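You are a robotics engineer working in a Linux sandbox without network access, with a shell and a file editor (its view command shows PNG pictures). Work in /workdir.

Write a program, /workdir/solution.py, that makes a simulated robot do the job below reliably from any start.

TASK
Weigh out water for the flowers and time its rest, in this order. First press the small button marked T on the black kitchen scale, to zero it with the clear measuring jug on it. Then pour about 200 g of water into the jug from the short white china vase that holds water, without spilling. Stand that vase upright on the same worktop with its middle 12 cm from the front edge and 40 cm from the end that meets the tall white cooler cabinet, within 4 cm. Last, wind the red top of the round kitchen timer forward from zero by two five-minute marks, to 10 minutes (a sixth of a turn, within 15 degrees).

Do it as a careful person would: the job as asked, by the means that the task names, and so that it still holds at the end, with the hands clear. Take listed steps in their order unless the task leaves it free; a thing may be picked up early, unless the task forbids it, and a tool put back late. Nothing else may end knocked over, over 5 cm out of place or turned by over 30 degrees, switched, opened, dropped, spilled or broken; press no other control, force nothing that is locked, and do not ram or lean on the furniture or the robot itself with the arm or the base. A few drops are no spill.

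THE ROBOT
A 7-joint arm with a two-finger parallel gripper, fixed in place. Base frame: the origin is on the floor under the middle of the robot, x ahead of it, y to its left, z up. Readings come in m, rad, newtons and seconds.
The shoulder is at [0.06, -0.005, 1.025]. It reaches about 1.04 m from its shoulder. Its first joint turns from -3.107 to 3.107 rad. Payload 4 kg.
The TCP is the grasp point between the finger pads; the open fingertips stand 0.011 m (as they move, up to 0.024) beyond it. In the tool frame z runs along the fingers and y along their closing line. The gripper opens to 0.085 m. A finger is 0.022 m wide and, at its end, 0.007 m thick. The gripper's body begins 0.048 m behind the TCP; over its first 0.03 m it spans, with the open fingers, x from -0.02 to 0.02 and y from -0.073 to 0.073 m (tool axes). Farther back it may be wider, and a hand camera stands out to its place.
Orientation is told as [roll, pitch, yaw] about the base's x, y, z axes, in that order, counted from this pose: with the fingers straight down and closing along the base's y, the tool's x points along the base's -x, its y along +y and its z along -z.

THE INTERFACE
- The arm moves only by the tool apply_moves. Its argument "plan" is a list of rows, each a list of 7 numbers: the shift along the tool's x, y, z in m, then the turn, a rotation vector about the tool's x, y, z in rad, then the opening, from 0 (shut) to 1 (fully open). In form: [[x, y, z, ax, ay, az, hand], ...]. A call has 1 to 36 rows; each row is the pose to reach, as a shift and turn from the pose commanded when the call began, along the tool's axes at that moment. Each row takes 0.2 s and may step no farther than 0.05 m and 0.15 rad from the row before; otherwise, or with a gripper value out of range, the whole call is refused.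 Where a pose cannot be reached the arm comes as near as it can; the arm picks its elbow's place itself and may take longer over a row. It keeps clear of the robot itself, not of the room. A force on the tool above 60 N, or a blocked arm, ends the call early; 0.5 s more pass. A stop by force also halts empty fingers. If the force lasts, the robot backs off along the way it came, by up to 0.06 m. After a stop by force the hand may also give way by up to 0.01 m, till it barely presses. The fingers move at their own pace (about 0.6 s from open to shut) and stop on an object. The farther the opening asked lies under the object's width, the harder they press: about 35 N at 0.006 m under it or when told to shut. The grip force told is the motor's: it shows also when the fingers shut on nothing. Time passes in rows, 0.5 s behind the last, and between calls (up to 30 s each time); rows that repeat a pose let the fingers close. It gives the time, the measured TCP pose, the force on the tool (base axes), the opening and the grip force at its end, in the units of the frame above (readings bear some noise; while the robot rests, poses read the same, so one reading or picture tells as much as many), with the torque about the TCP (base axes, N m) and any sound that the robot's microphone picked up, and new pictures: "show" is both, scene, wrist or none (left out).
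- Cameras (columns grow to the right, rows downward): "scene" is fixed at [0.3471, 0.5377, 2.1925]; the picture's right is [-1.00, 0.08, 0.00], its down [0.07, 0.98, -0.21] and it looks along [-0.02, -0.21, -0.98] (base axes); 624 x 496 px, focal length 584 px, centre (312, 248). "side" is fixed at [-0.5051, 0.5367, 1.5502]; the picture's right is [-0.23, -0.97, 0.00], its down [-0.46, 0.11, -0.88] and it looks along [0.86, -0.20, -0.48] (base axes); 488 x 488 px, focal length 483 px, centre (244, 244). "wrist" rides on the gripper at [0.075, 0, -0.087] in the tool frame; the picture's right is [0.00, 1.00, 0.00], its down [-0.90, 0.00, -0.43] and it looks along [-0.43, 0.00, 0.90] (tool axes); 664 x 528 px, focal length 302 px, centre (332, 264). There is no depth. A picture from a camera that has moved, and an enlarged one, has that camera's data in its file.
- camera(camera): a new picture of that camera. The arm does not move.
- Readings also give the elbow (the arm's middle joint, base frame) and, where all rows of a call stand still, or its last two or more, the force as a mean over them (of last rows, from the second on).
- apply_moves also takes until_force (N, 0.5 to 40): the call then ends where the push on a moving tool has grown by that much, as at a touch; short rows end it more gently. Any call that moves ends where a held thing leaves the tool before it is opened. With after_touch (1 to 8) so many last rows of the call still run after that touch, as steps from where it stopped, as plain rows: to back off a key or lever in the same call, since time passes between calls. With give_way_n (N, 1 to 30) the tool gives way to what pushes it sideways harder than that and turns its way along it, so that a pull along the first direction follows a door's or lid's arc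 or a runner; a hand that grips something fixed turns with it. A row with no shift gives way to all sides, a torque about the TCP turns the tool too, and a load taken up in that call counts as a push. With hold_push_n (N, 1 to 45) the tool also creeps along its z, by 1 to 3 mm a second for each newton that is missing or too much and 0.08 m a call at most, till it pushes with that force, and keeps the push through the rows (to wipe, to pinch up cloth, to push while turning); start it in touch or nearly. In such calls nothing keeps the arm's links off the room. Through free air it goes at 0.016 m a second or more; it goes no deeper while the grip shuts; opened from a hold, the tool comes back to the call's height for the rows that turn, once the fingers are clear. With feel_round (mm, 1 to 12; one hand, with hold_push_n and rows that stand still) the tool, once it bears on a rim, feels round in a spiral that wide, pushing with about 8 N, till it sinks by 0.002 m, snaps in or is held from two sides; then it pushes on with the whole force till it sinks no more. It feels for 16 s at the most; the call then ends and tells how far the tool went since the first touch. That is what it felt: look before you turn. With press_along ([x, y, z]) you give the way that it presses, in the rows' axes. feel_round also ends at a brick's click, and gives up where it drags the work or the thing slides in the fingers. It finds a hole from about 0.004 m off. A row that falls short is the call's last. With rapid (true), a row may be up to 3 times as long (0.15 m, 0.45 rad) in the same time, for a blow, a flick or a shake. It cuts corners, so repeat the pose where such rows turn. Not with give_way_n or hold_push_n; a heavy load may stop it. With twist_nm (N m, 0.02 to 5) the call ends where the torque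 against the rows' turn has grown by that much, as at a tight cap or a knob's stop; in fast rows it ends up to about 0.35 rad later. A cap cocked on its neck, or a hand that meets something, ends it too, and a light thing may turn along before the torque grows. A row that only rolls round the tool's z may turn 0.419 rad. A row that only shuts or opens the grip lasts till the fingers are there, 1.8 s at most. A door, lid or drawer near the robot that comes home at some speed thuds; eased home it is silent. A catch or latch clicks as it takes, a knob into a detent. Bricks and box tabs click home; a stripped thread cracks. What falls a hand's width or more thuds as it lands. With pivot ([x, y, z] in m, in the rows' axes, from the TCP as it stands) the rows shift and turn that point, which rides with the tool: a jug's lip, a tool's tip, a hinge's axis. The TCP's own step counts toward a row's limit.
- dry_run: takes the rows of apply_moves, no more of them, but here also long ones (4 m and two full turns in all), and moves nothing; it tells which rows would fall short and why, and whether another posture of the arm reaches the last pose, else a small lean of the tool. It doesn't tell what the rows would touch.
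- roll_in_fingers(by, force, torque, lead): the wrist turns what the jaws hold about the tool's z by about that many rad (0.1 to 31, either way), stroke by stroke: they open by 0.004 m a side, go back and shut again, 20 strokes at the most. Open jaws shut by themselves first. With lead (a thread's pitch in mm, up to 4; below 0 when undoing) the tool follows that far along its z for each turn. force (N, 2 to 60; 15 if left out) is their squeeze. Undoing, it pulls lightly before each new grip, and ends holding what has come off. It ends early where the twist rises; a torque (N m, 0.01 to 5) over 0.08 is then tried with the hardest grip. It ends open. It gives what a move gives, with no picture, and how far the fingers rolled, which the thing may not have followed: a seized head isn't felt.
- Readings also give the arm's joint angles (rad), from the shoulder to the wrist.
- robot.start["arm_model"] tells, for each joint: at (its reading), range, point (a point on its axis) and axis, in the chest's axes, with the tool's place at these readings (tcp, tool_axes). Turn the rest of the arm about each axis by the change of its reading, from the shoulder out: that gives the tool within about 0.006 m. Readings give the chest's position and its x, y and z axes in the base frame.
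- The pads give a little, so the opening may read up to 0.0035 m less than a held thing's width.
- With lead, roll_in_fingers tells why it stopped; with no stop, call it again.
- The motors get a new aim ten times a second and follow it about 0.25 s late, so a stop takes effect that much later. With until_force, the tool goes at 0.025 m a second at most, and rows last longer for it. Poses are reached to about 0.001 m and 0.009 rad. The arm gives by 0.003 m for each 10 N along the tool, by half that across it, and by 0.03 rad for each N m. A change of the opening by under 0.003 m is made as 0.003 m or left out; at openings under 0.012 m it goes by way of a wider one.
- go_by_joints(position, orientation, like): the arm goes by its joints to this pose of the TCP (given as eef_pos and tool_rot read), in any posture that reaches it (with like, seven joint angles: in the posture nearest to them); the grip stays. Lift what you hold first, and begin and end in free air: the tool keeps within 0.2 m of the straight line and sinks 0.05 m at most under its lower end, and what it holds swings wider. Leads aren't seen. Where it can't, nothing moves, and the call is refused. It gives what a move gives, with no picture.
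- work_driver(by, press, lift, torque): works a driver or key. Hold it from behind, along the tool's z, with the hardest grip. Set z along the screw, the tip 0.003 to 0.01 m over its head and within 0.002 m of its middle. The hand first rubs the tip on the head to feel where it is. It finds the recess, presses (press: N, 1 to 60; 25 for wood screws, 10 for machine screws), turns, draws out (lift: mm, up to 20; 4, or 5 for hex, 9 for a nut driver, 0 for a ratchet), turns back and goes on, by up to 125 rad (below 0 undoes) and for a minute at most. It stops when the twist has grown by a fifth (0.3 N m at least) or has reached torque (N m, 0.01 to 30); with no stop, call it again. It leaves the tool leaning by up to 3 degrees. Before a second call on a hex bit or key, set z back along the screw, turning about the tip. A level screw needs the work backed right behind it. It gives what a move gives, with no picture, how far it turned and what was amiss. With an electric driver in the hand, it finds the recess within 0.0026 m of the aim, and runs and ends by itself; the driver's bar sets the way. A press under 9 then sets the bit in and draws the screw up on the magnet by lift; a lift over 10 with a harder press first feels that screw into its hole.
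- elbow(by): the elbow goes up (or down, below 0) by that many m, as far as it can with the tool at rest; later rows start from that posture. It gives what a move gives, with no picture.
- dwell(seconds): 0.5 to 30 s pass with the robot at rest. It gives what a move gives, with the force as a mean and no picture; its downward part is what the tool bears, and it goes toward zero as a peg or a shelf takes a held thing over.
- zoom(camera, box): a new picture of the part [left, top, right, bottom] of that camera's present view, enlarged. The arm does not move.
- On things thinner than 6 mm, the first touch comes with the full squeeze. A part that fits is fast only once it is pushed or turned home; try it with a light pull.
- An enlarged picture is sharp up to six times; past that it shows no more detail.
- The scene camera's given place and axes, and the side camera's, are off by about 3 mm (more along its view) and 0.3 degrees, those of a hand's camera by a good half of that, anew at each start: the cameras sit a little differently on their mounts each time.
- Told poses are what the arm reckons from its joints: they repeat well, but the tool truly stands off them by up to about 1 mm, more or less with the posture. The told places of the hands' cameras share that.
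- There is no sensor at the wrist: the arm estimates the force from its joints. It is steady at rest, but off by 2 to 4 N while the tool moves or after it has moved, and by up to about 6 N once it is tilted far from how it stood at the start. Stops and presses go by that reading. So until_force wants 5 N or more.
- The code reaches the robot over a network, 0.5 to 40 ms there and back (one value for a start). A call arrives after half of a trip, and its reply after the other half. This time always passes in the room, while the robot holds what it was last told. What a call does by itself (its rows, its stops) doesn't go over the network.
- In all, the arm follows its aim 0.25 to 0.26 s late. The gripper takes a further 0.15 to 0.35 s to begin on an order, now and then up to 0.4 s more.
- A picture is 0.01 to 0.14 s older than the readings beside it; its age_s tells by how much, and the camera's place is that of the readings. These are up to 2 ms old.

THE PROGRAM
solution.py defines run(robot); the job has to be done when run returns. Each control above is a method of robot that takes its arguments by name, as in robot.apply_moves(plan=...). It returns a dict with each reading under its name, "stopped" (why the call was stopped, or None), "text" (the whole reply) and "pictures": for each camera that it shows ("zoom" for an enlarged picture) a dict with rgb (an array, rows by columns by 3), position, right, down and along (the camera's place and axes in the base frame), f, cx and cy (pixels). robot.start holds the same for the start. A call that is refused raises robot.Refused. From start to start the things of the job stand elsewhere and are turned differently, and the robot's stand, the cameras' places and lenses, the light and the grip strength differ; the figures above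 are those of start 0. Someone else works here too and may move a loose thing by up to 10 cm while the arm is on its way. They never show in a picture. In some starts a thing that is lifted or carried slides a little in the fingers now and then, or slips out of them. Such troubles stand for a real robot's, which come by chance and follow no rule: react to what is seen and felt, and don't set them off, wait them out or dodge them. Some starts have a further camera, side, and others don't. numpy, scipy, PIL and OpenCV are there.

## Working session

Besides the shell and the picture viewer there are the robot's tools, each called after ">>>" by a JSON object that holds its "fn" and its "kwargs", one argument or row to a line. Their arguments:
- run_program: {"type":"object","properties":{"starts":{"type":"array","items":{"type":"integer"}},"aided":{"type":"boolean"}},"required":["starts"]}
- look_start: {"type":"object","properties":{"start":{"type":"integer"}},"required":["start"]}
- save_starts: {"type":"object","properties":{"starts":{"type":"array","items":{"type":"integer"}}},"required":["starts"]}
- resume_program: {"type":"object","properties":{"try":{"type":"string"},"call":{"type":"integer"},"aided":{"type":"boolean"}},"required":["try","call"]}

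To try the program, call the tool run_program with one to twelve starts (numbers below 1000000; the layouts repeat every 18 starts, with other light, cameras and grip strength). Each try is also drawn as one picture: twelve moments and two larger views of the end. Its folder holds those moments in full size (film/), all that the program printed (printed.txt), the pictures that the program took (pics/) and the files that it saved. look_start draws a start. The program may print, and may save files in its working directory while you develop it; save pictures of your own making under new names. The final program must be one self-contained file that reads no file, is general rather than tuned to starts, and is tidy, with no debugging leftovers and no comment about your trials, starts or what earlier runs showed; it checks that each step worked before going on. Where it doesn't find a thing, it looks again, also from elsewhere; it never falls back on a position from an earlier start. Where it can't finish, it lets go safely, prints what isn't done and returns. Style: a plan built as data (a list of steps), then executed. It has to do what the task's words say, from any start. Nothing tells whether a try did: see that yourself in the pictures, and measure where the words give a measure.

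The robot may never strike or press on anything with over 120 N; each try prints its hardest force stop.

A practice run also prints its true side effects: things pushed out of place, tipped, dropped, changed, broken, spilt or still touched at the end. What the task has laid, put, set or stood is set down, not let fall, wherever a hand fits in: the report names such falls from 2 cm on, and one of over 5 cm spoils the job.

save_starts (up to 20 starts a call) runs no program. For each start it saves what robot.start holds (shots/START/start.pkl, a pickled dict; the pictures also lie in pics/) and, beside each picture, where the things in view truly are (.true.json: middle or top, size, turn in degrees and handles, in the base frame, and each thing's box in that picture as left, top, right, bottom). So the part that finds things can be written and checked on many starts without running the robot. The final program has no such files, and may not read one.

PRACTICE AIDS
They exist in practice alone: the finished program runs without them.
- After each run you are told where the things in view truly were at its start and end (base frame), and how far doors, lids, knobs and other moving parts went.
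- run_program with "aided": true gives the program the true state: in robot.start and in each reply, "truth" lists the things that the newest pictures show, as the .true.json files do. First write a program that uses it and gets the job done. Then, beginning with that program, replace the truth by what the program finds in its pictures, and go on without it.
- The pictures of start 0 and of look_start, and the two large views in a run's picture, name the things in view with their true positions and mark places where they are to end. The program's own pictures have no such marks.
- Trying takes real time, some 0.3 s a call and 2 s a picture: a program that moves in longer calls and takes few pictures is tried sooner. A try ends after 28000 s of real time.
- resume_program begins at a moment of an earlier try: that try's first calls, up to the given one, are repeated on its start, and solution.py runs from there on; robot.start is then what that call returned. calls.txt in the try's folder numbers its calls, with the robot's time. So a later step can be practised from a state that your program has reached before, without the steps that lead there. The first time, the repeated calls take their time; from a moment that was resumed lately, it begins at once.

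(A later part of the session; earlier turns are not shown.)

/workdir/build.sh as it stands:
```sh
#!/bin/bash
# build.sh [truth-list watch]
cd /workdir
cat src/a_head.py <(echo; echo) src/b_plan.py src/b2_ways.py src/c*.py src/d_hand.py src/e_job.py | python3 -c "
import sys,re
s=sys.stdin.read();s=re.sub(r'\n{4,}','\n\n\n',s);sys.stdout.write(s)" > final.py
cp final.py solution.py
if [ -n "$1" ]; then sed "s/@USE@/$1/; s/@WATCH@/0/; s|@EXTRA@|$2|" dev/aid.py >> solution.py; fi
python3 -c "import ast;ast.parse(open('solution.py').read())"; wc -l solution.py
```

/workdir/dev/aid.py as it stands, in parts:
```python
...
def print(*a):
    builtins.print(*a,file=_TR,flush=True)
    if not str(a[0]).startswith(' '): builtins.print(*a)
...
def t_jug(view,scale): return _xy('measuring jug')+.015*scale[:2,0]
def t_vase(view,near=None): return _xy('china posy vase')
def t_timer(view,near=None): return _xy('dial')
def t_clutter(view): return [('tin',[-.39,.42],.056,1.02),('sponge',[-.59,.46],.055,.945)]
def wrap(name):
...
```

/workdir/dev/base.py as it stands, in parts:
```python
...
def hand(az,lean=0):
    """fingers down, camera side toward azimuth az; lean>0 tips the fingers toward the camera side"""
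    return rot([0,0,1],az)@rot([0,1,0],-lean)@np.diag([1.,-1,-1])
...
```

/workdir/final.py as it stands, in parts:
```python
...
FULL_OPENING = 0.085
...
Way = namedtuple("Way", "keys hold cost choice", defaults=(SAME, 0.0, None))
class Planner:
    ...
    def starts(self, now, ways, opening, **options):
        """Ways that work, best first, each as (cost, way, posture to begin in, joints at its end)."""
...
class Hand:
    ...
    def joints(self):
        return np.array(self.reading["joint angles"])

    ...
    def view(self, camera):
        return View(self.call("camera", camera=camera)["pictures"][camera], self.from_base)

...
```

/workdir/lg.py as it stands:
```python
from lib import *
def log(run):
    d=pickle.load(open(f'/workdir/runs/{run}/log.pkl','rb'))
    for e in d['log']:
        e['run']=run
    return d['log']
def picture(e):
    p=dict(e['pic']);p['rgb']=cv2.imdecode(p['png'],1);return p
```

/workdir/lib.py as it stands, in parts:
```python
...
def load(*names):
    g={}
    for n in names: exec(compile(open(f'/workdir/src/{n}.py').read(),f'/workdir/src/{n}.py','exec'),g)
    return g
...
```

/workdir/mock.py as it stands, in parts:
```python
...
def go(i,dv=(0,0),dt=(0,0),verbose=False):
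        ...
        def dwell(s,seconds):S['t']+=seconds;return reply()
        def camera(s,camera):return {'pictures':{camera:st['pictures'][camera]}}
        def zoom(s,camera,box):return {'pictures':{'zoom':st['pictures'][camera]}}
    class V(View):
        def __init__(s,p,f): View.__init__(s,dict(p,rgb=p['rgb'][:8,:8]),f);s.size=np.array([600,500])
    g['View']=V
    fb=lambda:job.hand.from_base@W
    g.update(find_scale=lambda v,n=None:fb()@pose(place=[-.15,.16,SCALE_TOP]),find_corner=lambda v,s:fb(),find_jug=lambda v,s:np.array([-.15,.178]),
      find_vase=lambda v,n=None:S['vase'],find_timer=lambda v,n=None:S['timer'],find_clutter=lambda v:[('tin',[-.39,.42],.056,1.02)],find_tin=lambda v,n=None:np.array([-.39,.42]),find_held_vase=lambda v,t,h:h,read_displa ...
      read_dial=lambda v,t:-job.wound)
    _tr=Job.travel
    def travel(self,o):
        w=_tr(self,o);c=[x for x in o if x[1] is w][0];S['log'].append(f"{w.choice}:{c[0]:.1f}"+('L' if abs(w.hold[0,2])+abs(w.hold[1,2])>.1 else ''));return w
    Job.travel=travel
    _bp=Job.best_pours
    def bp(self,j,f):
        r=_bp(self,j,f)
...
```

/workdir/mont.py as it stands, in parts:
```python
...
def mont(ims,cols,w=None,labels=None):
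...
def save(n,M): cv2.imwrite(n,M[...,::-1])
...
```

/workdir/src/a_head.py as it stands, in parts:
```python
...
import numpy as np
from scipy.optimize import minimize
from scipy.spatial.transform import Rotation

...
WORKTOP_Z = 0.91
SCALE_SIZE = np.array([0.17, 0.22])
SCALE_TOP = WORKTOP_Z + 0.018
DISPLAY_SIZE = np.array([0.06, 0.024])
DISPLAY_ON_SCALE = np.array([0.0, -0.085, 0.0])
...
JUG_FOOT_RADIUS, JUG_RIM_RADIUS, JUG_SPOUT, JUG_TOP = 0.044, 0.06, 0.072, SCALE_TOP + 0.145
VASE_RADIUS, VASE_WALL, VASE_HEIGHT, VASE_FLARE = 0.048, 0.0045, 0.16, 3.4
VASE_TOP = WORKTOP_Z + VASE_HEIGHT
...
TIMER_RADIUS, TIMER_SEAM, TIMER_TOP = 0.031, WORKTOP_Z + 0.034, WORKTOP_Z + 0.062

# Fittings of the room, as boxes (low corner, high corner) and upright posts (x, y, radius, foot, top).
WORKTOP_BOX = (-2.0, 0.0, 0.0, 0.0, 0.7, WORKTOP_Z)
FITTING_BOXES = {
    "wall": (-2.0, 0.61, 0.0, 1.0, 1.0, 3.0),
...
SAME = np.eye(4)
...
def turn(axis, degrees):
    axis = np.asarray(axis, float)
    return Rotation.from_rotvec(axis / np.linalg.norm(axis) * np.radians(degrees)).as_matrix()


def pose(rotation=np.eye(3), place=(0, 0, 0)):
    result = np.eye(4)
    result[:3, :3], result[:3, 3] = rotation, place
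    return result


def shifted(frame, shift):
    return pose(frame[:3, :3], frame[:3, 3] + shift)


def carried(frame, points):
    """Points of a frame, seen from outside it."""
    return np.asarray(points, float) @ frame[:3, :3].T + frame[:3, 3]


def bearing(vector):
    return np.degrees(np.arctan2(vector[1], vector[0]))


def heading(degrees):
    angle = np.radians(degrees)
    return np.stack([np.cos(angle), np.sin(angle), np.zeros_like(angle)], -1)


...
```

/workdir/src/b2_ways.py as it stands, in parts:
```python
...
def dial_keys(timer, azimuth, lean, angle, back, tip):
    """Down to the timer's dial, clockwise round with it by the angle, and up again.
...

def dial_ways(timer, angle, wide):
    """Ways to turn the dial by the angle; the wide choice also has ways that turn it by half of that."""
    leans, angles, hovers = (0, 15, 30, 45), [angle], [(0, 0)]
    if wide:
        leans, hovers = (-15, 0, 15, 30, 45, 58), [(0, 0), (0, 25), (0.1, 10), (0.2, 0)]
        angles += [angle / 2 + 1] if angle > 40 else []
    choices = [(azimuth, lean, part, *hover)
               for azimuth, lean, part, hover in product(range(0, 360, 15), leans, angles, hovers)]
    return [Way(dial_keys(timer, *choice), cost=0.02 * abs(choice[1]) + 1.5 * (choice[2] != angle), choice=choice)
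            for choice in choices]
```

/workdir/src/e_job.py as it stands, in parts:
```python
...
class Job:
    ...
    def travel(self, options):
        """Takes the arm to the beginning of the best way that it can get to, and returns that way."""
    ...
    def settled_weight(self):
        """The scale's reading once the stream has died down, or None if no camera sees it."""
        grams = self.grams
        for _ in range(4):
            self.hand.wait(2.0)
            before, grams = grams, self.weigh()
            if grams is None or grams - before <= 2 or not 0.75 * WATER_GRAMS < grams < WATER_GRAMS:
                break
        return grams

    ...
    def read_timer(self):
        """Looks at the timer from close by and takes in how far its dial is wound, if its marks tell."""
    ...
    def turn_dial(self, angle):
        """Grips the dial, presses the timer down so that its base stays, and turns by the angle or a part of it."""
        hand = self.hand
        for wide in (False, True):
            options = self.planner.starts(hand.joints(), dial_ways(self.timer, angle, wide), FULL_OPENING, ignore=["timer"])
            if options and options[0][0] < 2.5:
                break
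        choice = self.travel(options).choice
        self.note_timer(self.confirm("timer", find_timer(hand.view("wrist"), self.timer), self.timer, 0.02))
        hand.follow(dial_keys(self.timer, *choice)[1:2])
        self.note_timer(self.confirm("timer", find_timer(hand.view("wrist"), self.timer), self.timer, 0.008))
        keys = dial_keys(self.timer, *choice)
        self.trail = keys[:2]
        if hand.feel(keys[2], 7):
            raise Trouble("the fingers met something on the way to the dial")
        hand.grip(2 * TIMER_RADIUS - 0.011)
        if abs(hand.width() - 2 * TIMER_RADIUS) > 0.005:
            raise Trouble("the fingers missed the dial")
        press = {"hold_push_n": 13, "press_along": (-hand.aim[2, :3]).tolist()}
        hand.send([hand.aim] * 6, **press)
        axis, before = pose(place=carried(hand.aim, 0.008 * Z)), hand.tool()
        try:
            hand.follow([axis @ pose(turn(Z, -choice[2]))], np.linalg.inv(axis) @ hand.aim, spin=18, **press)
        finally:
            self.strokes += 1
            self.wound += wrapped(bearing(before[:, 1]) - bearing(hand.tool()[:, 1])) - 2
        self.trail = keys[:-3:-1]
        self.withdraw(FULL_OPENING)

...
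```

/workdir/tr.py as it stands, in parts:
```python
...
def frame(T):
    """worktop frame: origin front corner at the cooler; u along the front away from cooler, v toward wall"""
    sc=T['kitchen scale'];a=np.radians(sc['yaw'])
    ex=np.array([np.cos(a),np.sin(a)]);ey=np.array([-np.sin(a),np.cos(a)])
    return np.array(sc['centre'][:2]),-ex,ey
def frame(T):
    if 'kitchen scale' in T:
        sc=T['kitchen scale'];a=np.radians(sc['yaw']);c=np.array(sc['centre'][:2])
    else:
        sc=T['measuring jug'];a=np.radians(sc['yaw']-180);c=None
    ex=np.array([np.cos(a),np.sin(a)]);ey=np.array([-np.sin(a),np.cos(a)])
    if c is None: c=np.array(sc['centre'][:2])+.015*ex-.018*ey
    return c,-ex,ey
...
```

View /workdir/v/b.png

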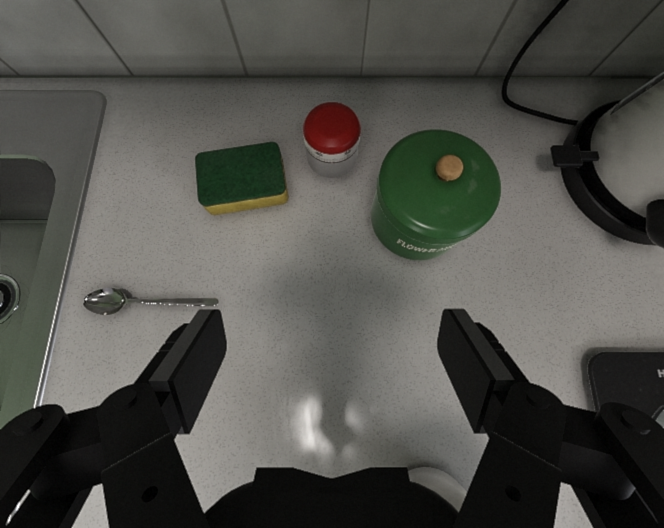

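```bash
cd /workdir && python3 - <<'E'
s=open('src/b2_ways.py').read()
a=s.index('def dial_ways(')
s=s[:a]+'''def dial_ways(timer, angle):
    """Sets of ways to turn the dial, each for less room than the one before; the last turn it only in part."""
    leans, hovers = (0, 15, 30, 45), [(0, 0)]
    for part in (angle, *np.unique(np.minimum(angle, [angle, 33, 23]))[::-1]):
        yield [Way(dial_keys(timer, azimuth, lean, part, *hover), cost=0.02 * abs(lean) + 0.03 * (angle - part),
                   choice=(azimuth, lean, part, *hover))
               for azimuth, lean, hover in product(range(0, 360, 12), leans, hovers)]
        leans, hovers = (-15, 0, 15, 30, 45, 58), [(0, 0), (0, 25), (0.1, 10), (0.2, 0)]
'''
open('src/b2_ways.py','w').write(s)
s=open('src/e_job.py').read()
a=s.index("        for wide in (False, True):");b=s.index("        choice = self.travel(options).choice")
s=s[:a]+'''        options = []
        for ways in dial_ways(self.timer, angle):
            options += self.planner.starts(hand.joints(), ways, FULL_OPENING, ignore=["timer"])
            options.sort(key=lambda option: option[0])
            if options and options[0][0] < 2.5:
                break
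'''+s[b:]
s=s.replace("        for _ in range(4):\n            self.read_timer()","        for _ in range(6):\n            self.read_timer()")
open('src/e_job.py','w').write(s)
for f in('dev/aid.py','mock.py'):
    s=open(f).read()
    s=s.replace("[('tin',[-.39,.42],.056,1.02),('sponge',[-.59,.46],.055,.945)]","[('tin',[-.39,.42],.056,1.02)]").replace("[('tin',[-.39,.42],.056,1.02)]","[('tin',[-.39,.42],.056,.998),('knob',[-.39,.42],.012,1.02)]")
    open(f,'w').write(s)
E
./build.sh; OMP_NUM_THREADS=1 timeout 560 python3 mock.py "[(14,),(3,),(15,),(8,)]"
cat > ds.py <<'E'
from lg import *
import glob
def uses(name,runs='01[0-9]_*'):
    for r in sorted(glob.glob('/workdir/runs/'+runs)):
        if not os.path.exists(r+'/log.pkl'): continue
        for e in log(os.path.basename(r)):
            for u in e['uses']:
                if u[0]==name: yield e,u
E
cat > t.py <<'E'
from ds import *
U=[(e,u) for e,u in uses('corner','01[12]_*') if e['cam']=='wrist']
print(len(U));print(open('mont.py').read())
ims=[cv2.resize(picture(e)['rgb'],None,fx=.5,fy=.5,interpolation=cv2.INTER_AREA) for e,u in U[:16]]
cv2.imwrite('v/a.png',np.vstack([np.hstack(ims[k:k+4]) for k in range(0,16,4)])[...,::-1])
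E
python3 t.py
```

```text
1099 solution.py
3 [0 0] [0 0] 133s cpu 23 0.8 (0, 90, 40):1.6 0.7 -30:2.2 pour(40, 0)e0:1.5 0.6 (108, 58, np.int64(62), 0, 0):2.0 1.0 [] 
15 [0 0] [0 0] 146s cpu 20 1.0 (180, 90, 40):1.7 0.9 -60:2.2 pour(40, 0)e0:1.5 0.6 (120, 58, np.int64(62), 0, 0):2.1 0.7 [] 
14 [0 0] [0 0] 174s cpu 53 1.2 (270, 60, 40):1.9 1.1 0:4.5L pour(52, 0)e0:2.9 0.5 (36, 58, np.int64(23), 0.1, 10):6.2 0.7 (36, 58, np.float64(23.0), 0.1, 10):5.2 0.8 (24, 58, np.float64(20.000000001156366), 0, 25):4.2 0.8 [] 
8 [0 0] [0 0] 143s cpu 15 0.8 (0, 90, 40):1.6 0.7 -60:4.8 pour(40, 0)e0:4.1 0.6 (84, 15, np.int64(62), 0.1, 10):1.6 0.6 [] 
18
import pickle,sys,numpy as np,cv2
def mont(ims,cols,w=None,labels=None):
    h=max(i.shape[0] for i in ims);ww=max(i.shape[1] for i in ims)
    rows=(len(ims)+cols-1)//cols
    M=np.zeros((rows*h,cols*ww,3),np.uint8)
    for k,i in enumerate(ims):
        i=np.ascontiguousarray(i).copy()
        if i.ndim==2:i=np.dstack([i]*3)
        if labels: cv2.putText(i,str(labels[k]),(5,20),0,0.7,(255,255,0),2)
        M[k//cols*h:k//cols*h+i.shape[0],k%cols*ww:k%cols*ww+i.shape[1]]=i
    if w: M=cv2.resize(M,(w,int(M.shape[0]*w/M.shape[1])),interpolation=cv2.INTER_AREA)
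    return M
def save(n,M): cv2.imwrite(n,M[...,::-1])
if __name__=='__main__':
    S=[pickle.load(open(f'shots/{i}/start.pkl','rb')) for i in range(18)]
    for c in ['scene','side','wrist']:
        for h in (0,1):
            ids=[i for i in range(9*h,9*h+9) if c in S[i]['pictures']]
            save(f'v/m_{c}{h}.png',mont([S[i]['pictures'][c]['rgb'] for i in ids],3,labels=ids))
```

View /workdir/v/a.png

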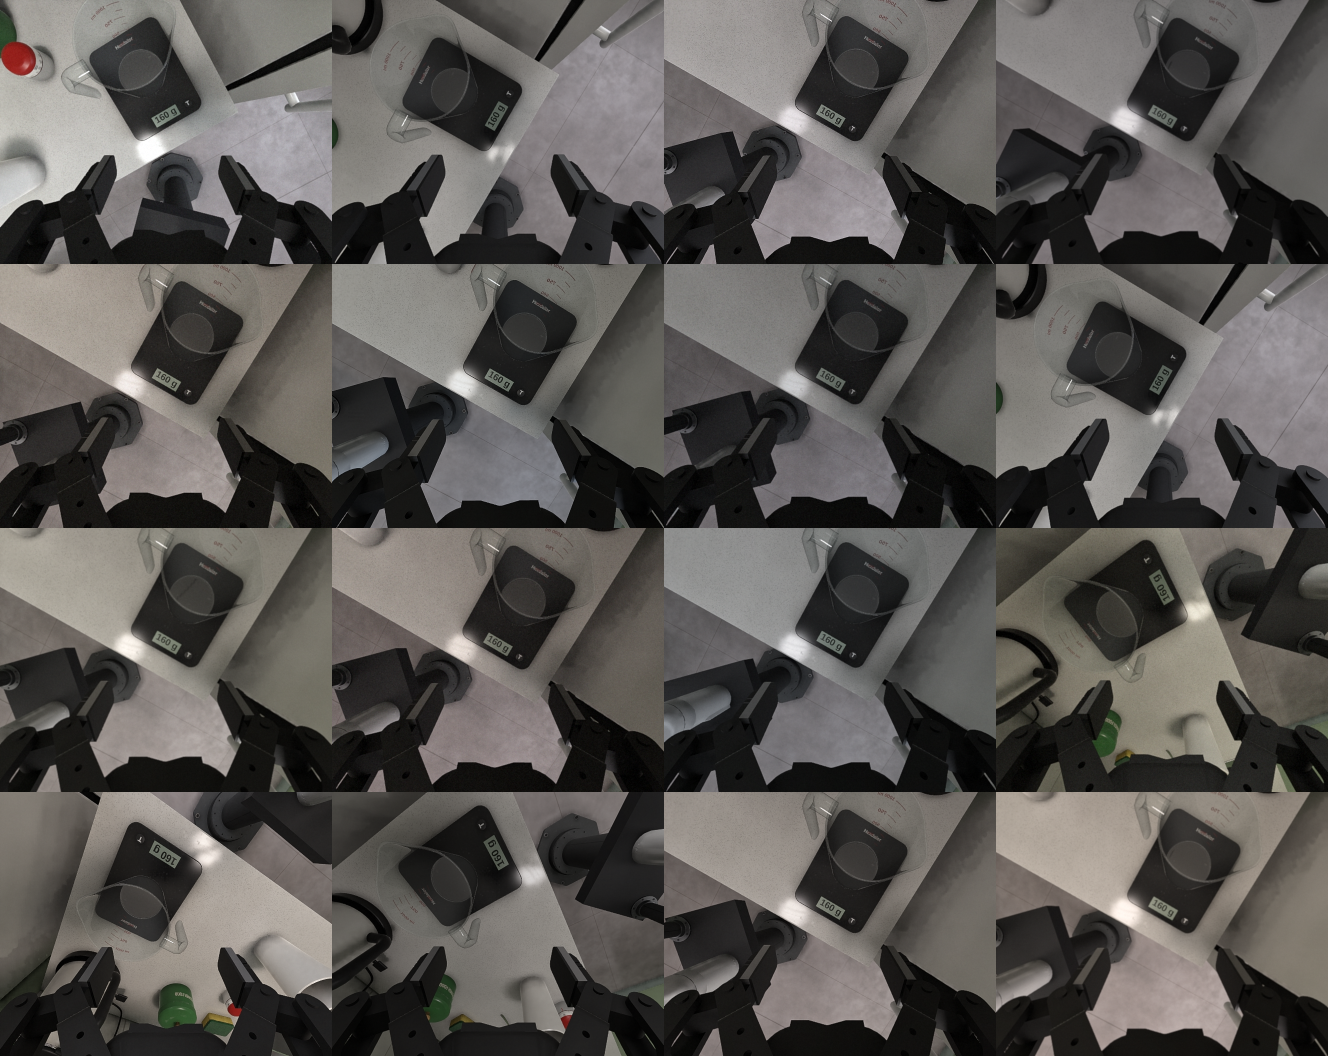

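```bash
cd /workdir && cat > t.py <<'E'
from ds import *
sm=lambda e:cv2.resize(picture(e)['rgb'],(332,264),interpolation=cv2.INTER_AREA)
U=[(e,u) for e,u in uses('vase','011_start[278]') ];H=[(e,u) for e,u in uses('held','012_start33')]
T=[(e,u) for e,u in uses('timer','012_start[13]3') if e['cam']=='wrist']
ims=[sm(e) for e,u in U[:8]]+[sm(H[k][0]) for k in(0,2,4,9)]+[sm(e) for e,u in T[1:4]+T[8:9]]
save('v/a.png',mont(ims,4))
# did anything move?
for r in sorted(glob.glob('runs/01[0-2]_*')):
    L=log(os.path.basename(r));first={};o=[]
    for e in L:
        for n,t in e['truth'].items():
            if n=='china posy vase' and e['hold'] is not None: first[n]=None
            first.setdefault(n,t['centre'])
            if first[n] is not None and np.linalg.norm(np.subtract(first[n],t['centre']))>.01: o.append((e['n'],n));first[n]=t['centre']
    if o: print(r,o)
E
python3 t.py
```

```text
Traceback (most recent call last):
  File "/workdir/t.py", line 13, in <module>
    first.setdefault(n,t['centre'])
                       ~^^^^^^^^^^
KeyError: 'centre'
```

View /workdir/v/a.png

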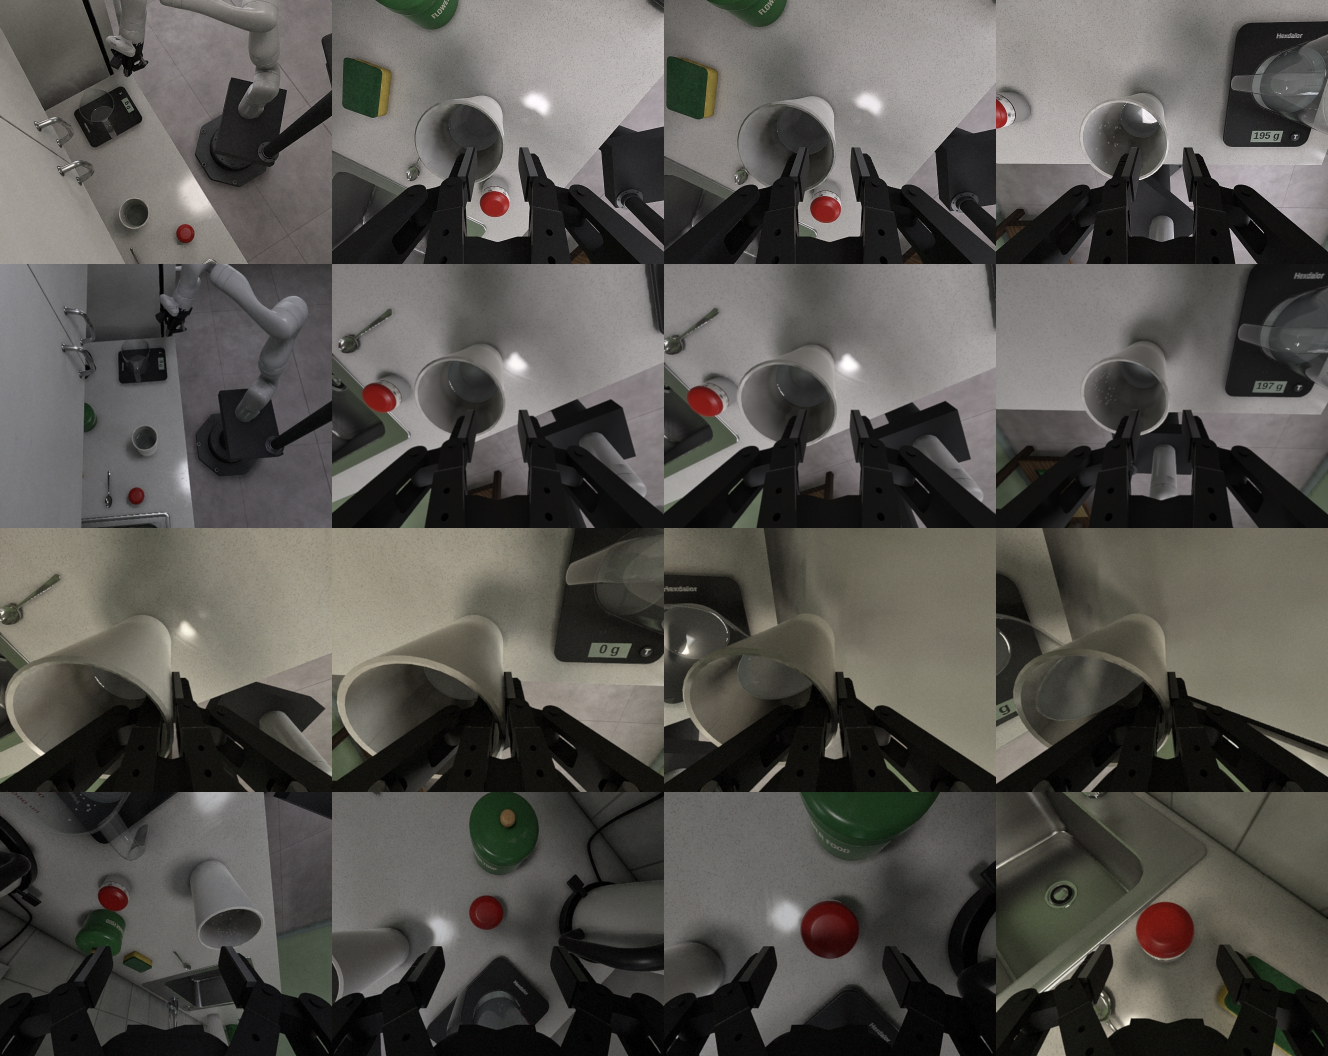

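```bash
cd /workdir && cat > src/c0_view.py <<'E'
# ---------------------------------------------------------------- pictures

class View:
    """A picture with its camera in the worktop's frame."""

    def __init__(self, picture, from_base):
        self.rgb = np.asarray(picture["rgb"], np.float32)
        self.grey = self.rgb.mean(2)
        self.eye = carried(from_base, picture["position"])
        self.axes = np.array([picture[name] for name in ("right", "down", "along")]) @ from_base[:3, :3].T
        self.f, self.centre = picture["f"], np.array([picture["cx"], picture["cy"]])
        self.size = np.array(self.grey.shape[::-1])

    def depth(self, points):
        return (points - self.eye) @ self.axes[2]

    def project(self, points):
        depth = np.maximum(self.depth(points), 1e-3)[..., None]
        return self.centre + self.f * ((points - self.eye) @ self.axes[:2].T) / depth

    def holds(self, points):
        return np.all(abs(self.project(points) - self.size / 2) < self.size / 2 - 2, -1)

    def sample(self, image, points):
        """Values of an image of this view at the points."""
        pixels = self.project(points) - 0.5
        return map_coordinates(image, [pixels[..., 1], pixels[..., 0]], order=1, mode="nearest")

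    def smoothed(self, point, length):
        """The grey picture, blurred over a length at a point."""
        return cv2.GaussianBlur(self.grey, (0, 0), max(0.4, length * self.f / self.depth(point)))

    def shade(self, blur=0.7):
        """Brightness on a scale on which a step is the same in any light."""
        return np.log(cv2.GaussianBlur(self.grey, (0, 0), blur) + 8)

    def tint(self, channel):
        """How far one colour outweighs both others."""
        rgb = cv2.GaussianBlur(self.rgb, (0, 0), 0.8)
        return (rgb[..., channel] - np.delete(rgb, channel, 2).max(2)) / (rgb[..., channel] + 12)

    def excess(self, image, points, others, clear):
        """For pairs of points, from -1 to 1, whether the image is clearly higher at the first; 0 if out of view."""
        rise = self.sample(image, points) - self.sample(image, others)
        return np.tanh(rise / clear) * (self.holds(points) & self.holds(others))

    def outline(self, points, outward, low, high, gap):
        """Points just inside and just outside the outline of an upright thing that reaches from low to high."""
        facing = ((self.eye - points) * outward).sum(-1, keepdims=True) > 0
        edge = points * [1, 1, 0] + np.where(facing, low, high) * Z
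        return edge - gap * outward, edge + gap * outward


def sheet(frame, half_size, step):
    """A grid of points in a frame's level; columns run along its x and rows against its y."""
    columns, rows = (np.arange(-count, count + 1) * step for count in np.round(np.divide(half_size, step)))
    x, y = np.meshgrid(columns, -rows)
    return carried(frame, np.dstack([x, y, np.zeros_like(x)]))


def best_fit(score, start, spans, rounds=3):
    """The values within the spans round start that score best, and their score."""
    steps = np.array(list(product(np.linspace(-1, 1, 7), repeat=len(start))))
    for _ in range(rounds):
        grid = start + steps * spans
        scores = score(grid)
        start, spans = grid[scores.argmax()], np.divide(spans, 2.5)
    return start, scores.max()


E
cat > src/c2_find.py <<'E'
# ---------------------------------------------------------------- finding things

ROUND = heading(np.arange(0, 360, 10))


def rectangle_sides(size, count):
    """Points along the sides of a rectangle, short of its corners, and the outward direction at each."""
    outward = np.repeat(heading(np.array([0, 90, 180, 270])), count, 0)
    along = np.cross(Z, outward) * np.tile(np.linspace(-0.8, 0.8, count), 4)[:, None]
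    return (outward + along) * [*size / 2, 0], outward


def scale_score(view, shade, guesses, gap):
    """For each x, y and turn: how well a dark slab with a lit display shows there."""
    spins = Rotation.from_euler("z", guesses[:, 2:], degrees=True).as_matrix().swapaxes(1, 2)
    middles = np.c_[guesses[:, :2], np.full(len(guesses), SCALE_TOP)][:, None]
    points, outward = rectangle_sides(SCALE_SIZE, 10)
    inside, outside = view.outline(middles + points @ spins, outward @ spins, WORKTOP_Z, SCALE_TOP, gap)
    slab = view.excess(shade, outside, inside, 0.6).mean(1)
    points, outward = rectangle_sides(DISPLAY_SIZE, 5)
    inside, outside = (middles + (DISPLAY_ON_SCALE + points + side * min(gap, 0.003) * outward) @ spins for side in (-1, 1))
    return 0.6 * slab + 0.4 * view.excess(shade, inside, outside, 0.6).mean(1)


def scale_guesses(view, shade):
    """The likeliest x, y and turn of the scale anywhere in the picture."""
    step = 0.005
    points = sheet(pose(place=[*view.eye[:2], SCALE_TOP]), [1.3, 1.3], step)
    level = view.sample(shade, points).astype(np.float32)
    around, guesses = sheet(SAME, [0.17, 0.17], step), []
    for angle in range(0, 360, 10):
        on_scale = around @ turn(Z, angle)
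        beyond = (abs(on_scale[..., :2]) - SCALE_SIZE / 2).max(-1)
        lit = (abs(on_scale - DISPLAY_ON_SCALE)[..., :2] < DISPLAY_SIZE / 2).all(-1)
        parts = ((beyond > 0) & (beyond < 0.025), (beyond < 0) & ~lit, lit)
        pattern = sum(weight * part / part.sum() for weight, part in zip((1, -1.5, 0.5), parts))
        fit = cv2.filter2D(level, -1, np.float32(pattern)) * view.holds(points)
        guesses.append([fit.max(), *points.reshape(-1, 3)[fit.argmax(), :2], angle])
    return np.array(sorted(guesses, reverse=True))[:8, 1:]


def find_scale(view, near=None):
    """The pose of the scale's top, or None."""
    shade = view.shade()
    guesses = scale_guesses(view, shade) if near is None else [[*near[:2, 3], bearing(near[:, 0])]]
    fits = []
    for guess in guesses:
        guess, _ = best_fit(lambda grid: scale_score(view, shade, grid, 0.008), guess, [0.018, 0.018, 7], 2)
        gap = max(0.0015, 1.2 * view.depth(np.r_[guess[:2], SCALE_TOP]) / view.f)
        fits.append(best_fit(lambda grid: scale_score(view, shade, grid, gap), guess, [0.005, 0.005, 2.5]))
    (x, y, angle), score = max(fits, key=lambda fit: fit[1])
    SCORES.append(score)
    if score > 0.55:
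        return pose(turn(Z, angle), [x, y, SCALE_TOP])
    return None if near is None else find_scale(view)


def edge_profile(view, colours, frame, scale, reach):
    """Distances along a frame's x, and for each how much of a line across it shows as an edge."""
    points = sheet(frame @ pose(place=[0.25, sum(reach) / 2, 0]), [0.18, (reach[1] - reach[0]) / 2], 0.003)
    beside = (abs(carried(np.linalg.inv(scale), points)[..., :2]) - SCALE_SIZE / 2).max(-1)
    seen = view.holds(points) & (beside > 0.018)
    level = np.dstack([cv2.blur(view.sample(colour, points), (1, 11)) for colour in colours])
    rise = np.gradient(level, axis=1) * 2
    strength = np.hypot(rise.mean(2) / 0.1, rise.std(2) / 0.015)
    return carried(np.linalg.inv(frame), points[0])[:, 0], (np.tanh(strength) ** 2 * seen).sum(0) / max(seen.sum(0).max(), 60)


def find_corner(view, scale):
    """The worktop's frame, from the first long straight edges in front of the scale and to its right."""
    colours = np.log(cv2.GaussianBlur(view.rgb, (0, 0), 0.7) + 8).transpose(2, 0, 1)
    middle = shifted(scale, (WORKTOP_Z - SCALE_TOP) * Z)

    def profiles(angle):
        return [edge_profile(view, colours, middle @ pose(turn(Z, angle + side)), scale, reach)
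                for side, reach in ((0, (-0.1, 0.25)), (-90, (-0.4, 0.08)))]

    def sharpness(angle):
        return sum((shares - median_filter(shares, 9)).max() for _, shares in profiles(angle))

    angle = max(np.arange(-20, 20.1, 1.0), key=sharpness)
    angle = max(angle + np.linspace(-0.8, 0.8, 9), key=sharpness)
    edges = []
    for distances, shares in profiles(angle):
        shares = shares - median_filter(shares, 9)
        peaks, _ = find_peaks(shares, height=0.35)
        SCORES.append(shares[peaks[0]] if len(peaks) else 0)
        if not len(peaks):
            return None
        top = slice(peaks[0] - 1, peaks[0] + 2)
        edges.append(np.average(distances[top], weights=np.maximum(shares[top], 0)))
    return middle @ pose(turn(Z, angle)) @ pose(place=[edges[0], -edges[1], -WORKTOP_Z])


def find_round(score, near, step, least):
    """The place on the worktop, or close to near, where a round thing scores best; None if under least."""
    middle, half_size = ([-0.5, 0.3], [0.48, 0.28]) if near is None else (near, [0.035, 0.035])
    grid = sheet(pose(place=[*middle, 0]), half_size, step)[..., :2]
    scores = np.array([score(row) for row in grid])
    place, best = best_fit(score, grid.reshape(-1, 2)[scores.argmax()], [step, step], 2)
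    SCORES.append(best)
    return place if best > least else None


def circles(places, radius, z):
    return np.c_[places, np.full(len(places), z)][:, None] + radius * ROUND


def find_jug(view, scale):
    """The jug's place, from its foot, which shows lighter than the scale under it."""
    shade = view.shade(1.0)
    z = SCALE_TOP + 0.003

    def score(places):
        return view.excess(shade, circles(places, JUG_FOOT_RADIUS - 0.003, z), circles(places, JUG_FOOT_RADIUS + 0.003, z), 0.25).mean(1)

    return find_round(score, carried(scale, [0, 0.018, 0])[:2], 0.003, 0.4)


def rim_score(view, shade, circle):
    """How well a light rim round a darker hollow shows; circle gives its points for a radius."""
    rim = circle(VASE_RADIUS - VASE_WALL / 2)
    inner = view.excess(shade, rim, circle(VASE_RADIUS - 1.5 * VASE_WALL), 0.15)
    outer = view.excess(shade, rim, circle(VASE_RADIUS + 0.5 * VASE_WALL), 0.15)
    return (0.7 * inner + 0.3 * abs(outer) * (inner > 0)).mean(1)


def find_vase(view, near=None):
    shade = view.shade()
    return find_round(lambda places: rim_score(view, shade, lambda radius: circles(places, radius, VASE_TOP)), near, 0.003, 0.4)


def find_coloured(view, channel, radius, low, high, near):
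    """The place of an upright round thing that has a strong colour from low to high."""
    tint = view.tint(channel)

    def score(places, gap):
        inside, outside = view.outline(circles(places, radius, low), ROUND, low, high, gap)
        core = view.sample(tint, circles(places, radius / 2, high))
        return view.excess(tint, inside, outside, 0.3).mean(1) * (core > 0.15).mean(1)

    place = find_round(lambda places: score(places, 0.006), near, 0.006, 0.4)
    if place is None:
        return None
    return best_fit(lambda places: score(places, 0.002), place, [0.005, 0.005])[0]


def find_timer(view, near=None):
    return find_coloured(view, 0, TIMER_RADIUS - 0.0005, TIMER_TOP - 0.011, TIMER_TOP - 0.004, near)


def find_tin(view, near=None):
    return find_coloured(view, 1, TIN_RADIUS - 0.001, WORKTOP_Z, TIN_TOP - 0.008, near)


def find_held_vase(view, tool, hold):
    """The tool's pose in the held vase's frame, from the rim as the hand's camera sees it, or None."""
    shade = view.shade(1.5)
    in_tool = np.linalg.inv(hold)

    def slid(slides):
        moves = np.tile(SAME, (len(slides), 1, 1))
        moves[:, :3, :3] = Rotation.from_euler("xy", slides[:, 1:], degrees=True).as_matrix()
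        moves[:, 2, 3] = slides[:, 0]
        return moves @ in_tool

    def score(slides):
        frames = tool @ slid(slides)
        return rim_score(view, shade, lambda radius: radius * ROUND @ frames[:, :3, :3].swapaxes(1, 2) + frames[:, None, :3, 3])

    slide, best = best_fit(score, np.zeros(3), [0.012, 3, 6], 4)
    SCORES.append(best)
    return np.linalg.inv(slid(slide[None])[0]) if best > 0.3 else None


SCORES = []


E
python3 - <<'E'
s=open('/workdir/src/a_head.py').read()
s=s.replace("from scipy.optimize import minimize\n","from scipy.ndimage import map_coordinates, median_filter\nfrom scipy.signal import find_peaks\n")
s=s.replace("\n\n# Fittings of the room","\nTIN_RADIUS, TIN_TOP, TIN_KNOB_TOP = 0.056, WORKTOP_Z + 0.088, WORKTOP_Z + 0.11\n\n# Fittings of the room")
open('/workdir/src/a_head.py','w').write(s)
E
cat > t1.py <<'E'
from ds import *
import time
globals().update(load('a_head','c0_view','c1_read','c2_find'))
def row(tag,v,Wi):
    W=np.linalg.inv(Wi);SCORES.clear();t=time.time();s=find_scale(v);o=f'{tag:14s} {SCORES[-1]:.2f} '
    if s is None: return o+'none'
    e=Wi@s;o+='scale %5.1f %5.1f %5.1f'%(*(1000*(e[:2,3]-[-.15,.16])),bearing(e[:,0]));SCORES.clear()
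    c=find_corner(v,s)
    if c is None: return o+' corner none '+str(np.round(SCORES,2))
    e=Wi@c;return o+' | corner %5.1f %5.1f %5.1f'%(*(1000*e[:2,3]),bearing(e[:,0]))+' %s %.1fs'%(np.round(SCORES,2),time.time()-t)
for i in range(18):
    st=start(i);Wi=np.linalg.inv(WF(i))
    for c in('scene','side'):
        if c in st['pictures']: print(row(f'{i} {c}',View(st['pictures'][c],SAME),Wi))
E
python3 t1.py
```

```text
0 scene        0.79 scale  -1.6   0.1  -0.2 | corner  -2.9   0.1   0.2 [0.63 0.77] 9.9s
0 side         0.58 scale -11.7  -2.0   2.4 | corner  -7.8   4.1   1.0 [0.64 0.37] 7.9s
1 scene        0.77 scale   0.6  -1.4  -0.5 | corner   0.5  -5.0  -0.3 [0.58 0.84] 9.0s
1 side         0.55 none
2 scene        0.82 scale  -0.1  -2.8   0.2 | corner   1.8  -2.3   0.4 [0.65 0.77] 8.3s
2 side         0.65 scale   2.5   3.7   0.4 | corner  -0.5  -2.8  -0.4 [0.52 0.77] 8.5s
3 scene        0.31 none
3 side         0.11 none
4 scene        0.76 scale   2.5   1.4  -0.5 | corner   1.7  -2.6  -0.5 [0.59 0.81] 8.6s
4 side         0.51 none
5 scene        0.76 scale -13.9  -5.6   0.6 | corner -14.4  -6.5   0.0 [0.84 0.88] 7.6s
5 side         0.21 none
6 scene        0.87 scale  14.3  -2.8   0.1 | corner  12.7  -3.5  -0.1 [0.5  0.88] 7.4s
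6 side         0.11 none
7 scene        0.79 scale   5.5  -8.2  -0.6 | corner   6.4  -8.6  -0.0 [0.78 0.45] 8.1s
7 side         0.61 scale  -1.6  -0.4   2.4 | corner   1.7  -3.9  -0.2 [0.48 0.59] 8.4s
8 scene        0.89 scale   3.6   3.6   0.1 | corner   3.5  -0.1  -0.3 [0.5  0.69] 7.7s
8 side         0.16 none
9 scene        0.86 scale  -2.8  -7.4  -0.1 | corner  -3.4  -9.9   0.1 [0.6  0.67] 7.7s
9 side         0.67 scale   7.4  -2.2   1.7 | corner  16.1  -1.1   0.5 [0.39 0.64] 11.5s
10 scene       0.81 scale   0.2   3.9  -0.2 | corner  -1.5  -1.3  -0.2 [0.72 0.49] 9.3s
10 side        0.19 none
11 scene       0.73 scale  -2.5  -3.7   0.1 | corner  -1.6  -6.4  -0.1 [0.61 0.84] 7.5s
11 side        0.13 none
12 scene       0.62 scale  -7.3   4.7   0.9 | corner  -7.1   3.0   0.5 [0.54 0.68] 7.5s
12 side        0.19 none
13 scene       0.79 scale  -1.3   3.6   0.1 | corner  -1.1   0.7  -0.3 [0.87 0.9 ] 7.3s
13 side        0.60 scale  -9.6   0.6  -0.0 corner none [0.56 0.  ]
14 scene       0.76 scale  -0.3   1.1  -0.2 | corner  -5.0 -10.0  -1.0 [0.69 0.4 ] 8.1s
14 side        0.64 scale   9.3  -3.6  -1.4 | corner   5.7  -8.8  -0.6 [0.45 0.66] 7.4s
15 scene       0.90 scale  -4.3   2.2  -0.2 | corner  -4.2  -1.4   0.2 [0.89 0.4 ] 8.1s
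15 side        0.57 scale  14.6  -3.2   1.5 corner none [0]
16 scene       0.75 scale -13.1   4.9   1.0 | corner -12.2   2.1   0.0 [0.74 0.36] 7.7s
16 side        0.45 none
17 scene       0.82 scale   6.8   4.8  -0.4 | corner   6.4   0.8  -0.4 [0.82 0.88] 7.6s
17 side        0.19 none
```

```bash
cd /workdir && python3 - <<'E'
s=open('src/c0_view.py').read()
s=s.replace('''        pixels = self.project(points) - 0.5
        return map_coordinates(image, [pixels[..., 1], pixels[..., 0]], order=1, mode="nearest")
''','''        pixels = np.float32(self.project(points) - 0.5)
        return cv2.remap(image, pixels, None, cv2.INTER_LINEAR, borderMode=cv2.BORDER_REPLICATE)
''').replace("at the points.","at rows of points.")
s=s.replace('''        return np.all(abs(self.project(points) - self.size / 2) < self.size / 2 - 2, -1)
''','''        inside = abs(self.project(points) - self.size / 2) < self.size / 2 - 2
        return inside[..., 0] & inside[..., 1]
''')
open('src/c0_view.py','w').write(s)
s=open('src/a_head.py').read().replace("import map_coordinates, median_filter","import median_filter")
open('src/a_head.py','w').write(s)
s=open('src/c2_find.py').read()
s=s.replace("view.sample(shade, points).astype(np.float32)","view.sample(shade, points)")
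s=s.replace("    level = view.sample(shade, points)\n","    level, seen = view.sample(shade, points), view.holds(points)\n").replace("np.float32(pattern)) * view.holds(points)","np.float32(pattern)) * seen")
s=s.replace("np.dstack([cv2.blur(view.sample(colour, points), (1, 11)) for colour in colours])","cv2.blur(view.sample(colours, points), (1, 11))").replace(" + 8).transpose(2, 0, 1)"," + 8)")
s=s.replace("""    angle = max(np.arange(-20, 20.1, 1.0), key=sharpness)
    angle = max(angle + np.linspace(-0.8, 0.8, 9), key=sharpness)
""","""    angle = max(np.arange(-18, 19, 1.5), key=sharpness)
    angle = max(angle + np.linspace(-1, 1, 9), key=sharpness)
""")
s=s.replace("        peaks, _ = find_peaks(shares, height=0.35)\n","        peaks, _ = find_peaks(shares, height=0.3)\n        PROF.append((distances, shares))\n").replace("SCORES = []","SCORES = []\nPROF = []")
open('src/c2_find.py','w').write(s)
E
cat > t2.py <<'E'
from ds import *
import time
globals().update(load('a_head','c0_view','c1_read','c2_find'))
rng=np.random.default_rng(0)
for e,u in uses('corner'):
  if e['cam']=='wrist':
    v=View(picture(e),np.linalg.inv(e['to_base']));t=time.time();SCORES.clear();PROF.clear()
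    s=find_scale(v,pose(turn(Z,rng.normal(0,1)),[-.15+rng.normal(0,.007),.16+rng.normal(0,.007),SCALE_TOP]));c=find_corner(v,s);j=find_jug(v,s)
    o='%-12s scale %5.1f %5.1f %4.1f'%(e['run'],*(1000*(s[:2,3]-[-.15,.16])),bearing(s[:,0]))
    o+=' corner none' if c is None else ' corner %5.1f %5.1f %4.1f'%(*(1000*c[:2,3]),bearing(c[:,0]))
    o+=' jug '+('none' if j is None else '%5.1f %5.1f'%tuple(1000*(j-[-.15,.178])))
    print(o,np.round(SCORES,2),'false',[round(float(sh[d<lim].max()),2) for (d,sh),lim in zip(PROF,(.14,.15))],'%.1fs'%(time.time()-t))
E
python3 t2.py
```

```text
010_start1   scale   3.1  -2.5 -0.8 corner   0.9  -2.8 -0.1 jug   3.7   4.1 [0.65 0.87 0.66 0.52] false [0.05, 0.03] 0.9s
010_start2   scale   0.6  -0.7  0.2 corner   3.7  -1.2  0.5 jug   1.9   8.3 [0.89 0.91 0.72 0.47] false [0.08, 0.02] 0.8s
010_start3   scale  -2.6   1.5  0.0 corner  -2.4  -2.4 -0.2 jug  -3.6  10.5 [0.89 0.87 0.75 0.51] false [0.06, 0.02] 0.9s
010_start4   scale   0.6  -2.6 -0.1 corner   1.5  -4.3 -0.1 jug   4.1   6.0 [0.89 0.9  0.76 0.49] false [0.1, 0.03] 0.8s
010_start5   scale   0.2   0.1  0.0 corner   0.7  -3.5 -0.2 jug   1.2   8.7 [0.8  0.9  0.75 0.46] false [0.07, 0.07] 0.8s
010_start7   scale   1.3  -0.1  0.1 corner   3.1   0.5  0.4 jug   3.6   8.3 [0.79 0.8  0.41 0.52] false [0.16, 0.13] 0.9s
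010_start8   scale   0.8  -0.9 -0.1 corner  -0.1  -2.4 -0.1 jug   0.8   6.5 [0.8  0.87 0.73 0.53] false [0.07, 0.03] 0.8s
010_start9   scale   0.7  -0.1  0.1 corner   0.4  -4.3 -0.4 jug   2.0   8.5 [0.91 0.92 0.74 0.49] false [0.05, 0.03] 0.9s
011_start10  scale   1.1  -3.7 -0.6 corner   1.3  -2.1  0.6 jug   1.3   3.3 [0.67 0.78 0.43 0.5 ] false [0.16, 0.12] 1.0s
011_start14  scale   0.3   0.1  0.1 corner   0.1  -0.8  0.1 jug   0.3   9.1 [0.86 0.73 0.59 0.47] false [0.15, 0.05] 0.8s
011_start2   scale   0.7  -0.7  0.2 corner   3.5  -1.3  0.4 jug   1.0   8.3 [0.89 0.91 0.73 0.47] false [0.08, 0.03] 0.9s
011_start7   scale   0.6  -1.4 -0.0 corner   0.7  -1.2  0.2 jug   3.0   7.0 [0.79 0.94 0.71 0.49] false [0.05, 0.03] 0.9s
011_start8   scale   0.8  -0.9 -0.2 corner  -0.1  -2.5 -0.2 jug   0.9   6.7 [0.79 0.86 0.74 0.54] false [0.07, 0.03] 1.0s
011_start9   scale   0.9  -0.7  0.1 corner   2.1  -1.9  0.1 jug   1.8   7.3 [0.9  0.91 0.76 0.49] false [0.07, 0.03] 0.8s
012_start13  scale  -0.5   0.1  0.1 corner  -0.8  -1.1  0.1 jug  -1.5   9.5 [0.86 0.86 0.77 0.51] false [0.06, 0.03] 0.8s
012_start14  scale   0.3  -0.0  0.2 corner   0.3  -1.8  0.2 jug   0.2   9.0 [0.86 0.72 0.59 0.46] false [0.2, 0.03] 0.8s
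012_start21  scale  -2.5   1.4  0.3 corner  -2.2   0.8  0.3 jug  -3.3   9.8 [0.77 0.91 0.71 0.46] false [0.06, 0.03] 0.8s
012_start29  scale  -1.0  -2.1 -0.1 corner  -1.7  -3.7 -0.1 jug  -0.2   5.5 [0.83 0.85 0.73 0.49] false [0.08, 0.04] 0.9s
012_start30  scale   0.1   1.9  0.1 corner   0.8  -1.4 -0.1 jug   0.5  11.5 [0.86 0.9  0.76 0.51] false [0.07, 0.03] 0.8s
012_start33  scale  -1.1  -4.6  0.0 corner  -0.9  -4.0  0.3 jug  -3.7   3.4 [0.73 0.65 0.7  0.5 ] false [0.06, 0.07] 0.8s
012_start34  scale  -1.2  -0.1 -0.2 corner  -2.2  -2.0 -0.2 jug  -0.7   7.9 [0.84 0.92 0.76 0.51] false [0.15, 0.05] 0.8s
012_start35  scale  -0.0  -0.9 -0.4 corner  -1.0  -2.4 -0.1 jug  -2.3   6.7 [0.84 0.7  0.77 0.47] false [0.08, 0.08] 0.8s
012_start37  scale  -0.0  -0.9 -0.2 corner  -1.0  -2.8 -0.2 jug   0.6   7.1 [0.81 0.9  0.67 0.51] false [0.08, 0.03] 0.9s
012_start42  scale   1.5  -1.6 -0.0 corner   2.4  -3.2 -0.0 jug   3.9   7.0 [0.77 0.92 0.75 0.47] false [0.09, 0.02] 0.9s
012_start58  scale  -1.0  -3.8  0.0 corner  -0.1  -5.3  0.0 jug   2.4   4.2 [0.86 0.91 0.74 0.47] false [0.07, 0.04] 0.9s
012_start59  scale  -2.2   0.1 -0.0 corner  -2.1   0.5  0.2 jug  -2.6   7.7 [0.79 0.92 0.77 0.51] false [0.06, 0.07] 1.0s
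```

```bash
cd /workdir && cat > t3.py <<'E'
from ds import *
globals().update(load('a_head','c0_view','c1_read','c2_find'))
ims=[]
for e,u in list(uses('jug','012_start[345]*'))[:8]:
    v=View(picture(e),np.linalg.inv(e['to_base']));s=find_scale(v,pose(place=[-.15,.16,SCALE_TOP]))
    im=u8(v.sample(v.shade(),sheet(s@pose(place=[0,.018,0.003]),[.08,.08],.0005)));im=np.dstack([im]*3).copy()
    for a in range(0,360,10): cv2.circle(im,(int(160+88*np.cos(a/57.3)),int(160+88*np.sin(a/57.3))),1,(255,0,0),-1)
    ims.append(im);sh=v.shade(1.)
    def sc(G):
        c=carried(s,[0,.018,0])
        return np.array([v.excess(sh,circles(c[None,:2],r-.002,z),circles(c[None,:2],r+.002,z),.25).mean() for r,z in G])
    print(v.eye.round(2),best_fit(sc,np.array([.042,.934]),[.008,.01]))
save('v/a.png',mont(ims,4))
E
python3 t3.py
```

```text
[-0.15  0.07  1.26] (array([0.04573333, 0.94453333]), np.float32(0.61169934))
[-0.15  0.07  1.26] (array([0.04530667, 0.9432    ]), np.float32(0.5747833))
[-0.15  0.07  1.26] (array([0.05106667, 0.92853333]), np.float32(0.7021988))
[-0.15  0.07  1.26] (array([0.04573333, 0.94266667]), np.float32(0.600296))
[-0.15  0.07  1.26] (array([0.04573333, 0.94133333]), np.float32(0.62054783))
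[-0.15  0.07  1.26] (array([0.04530667, 0.94506667]), np.float32(0.5726915))
[-0.15  0.07  1.26] (array([0.04573333, 0.94186667]), np.float32(0.63997334))
[-0.15  0.07  1.26] (array([0.04573333, 0.94133333]), np.float32(0.6217095))
```

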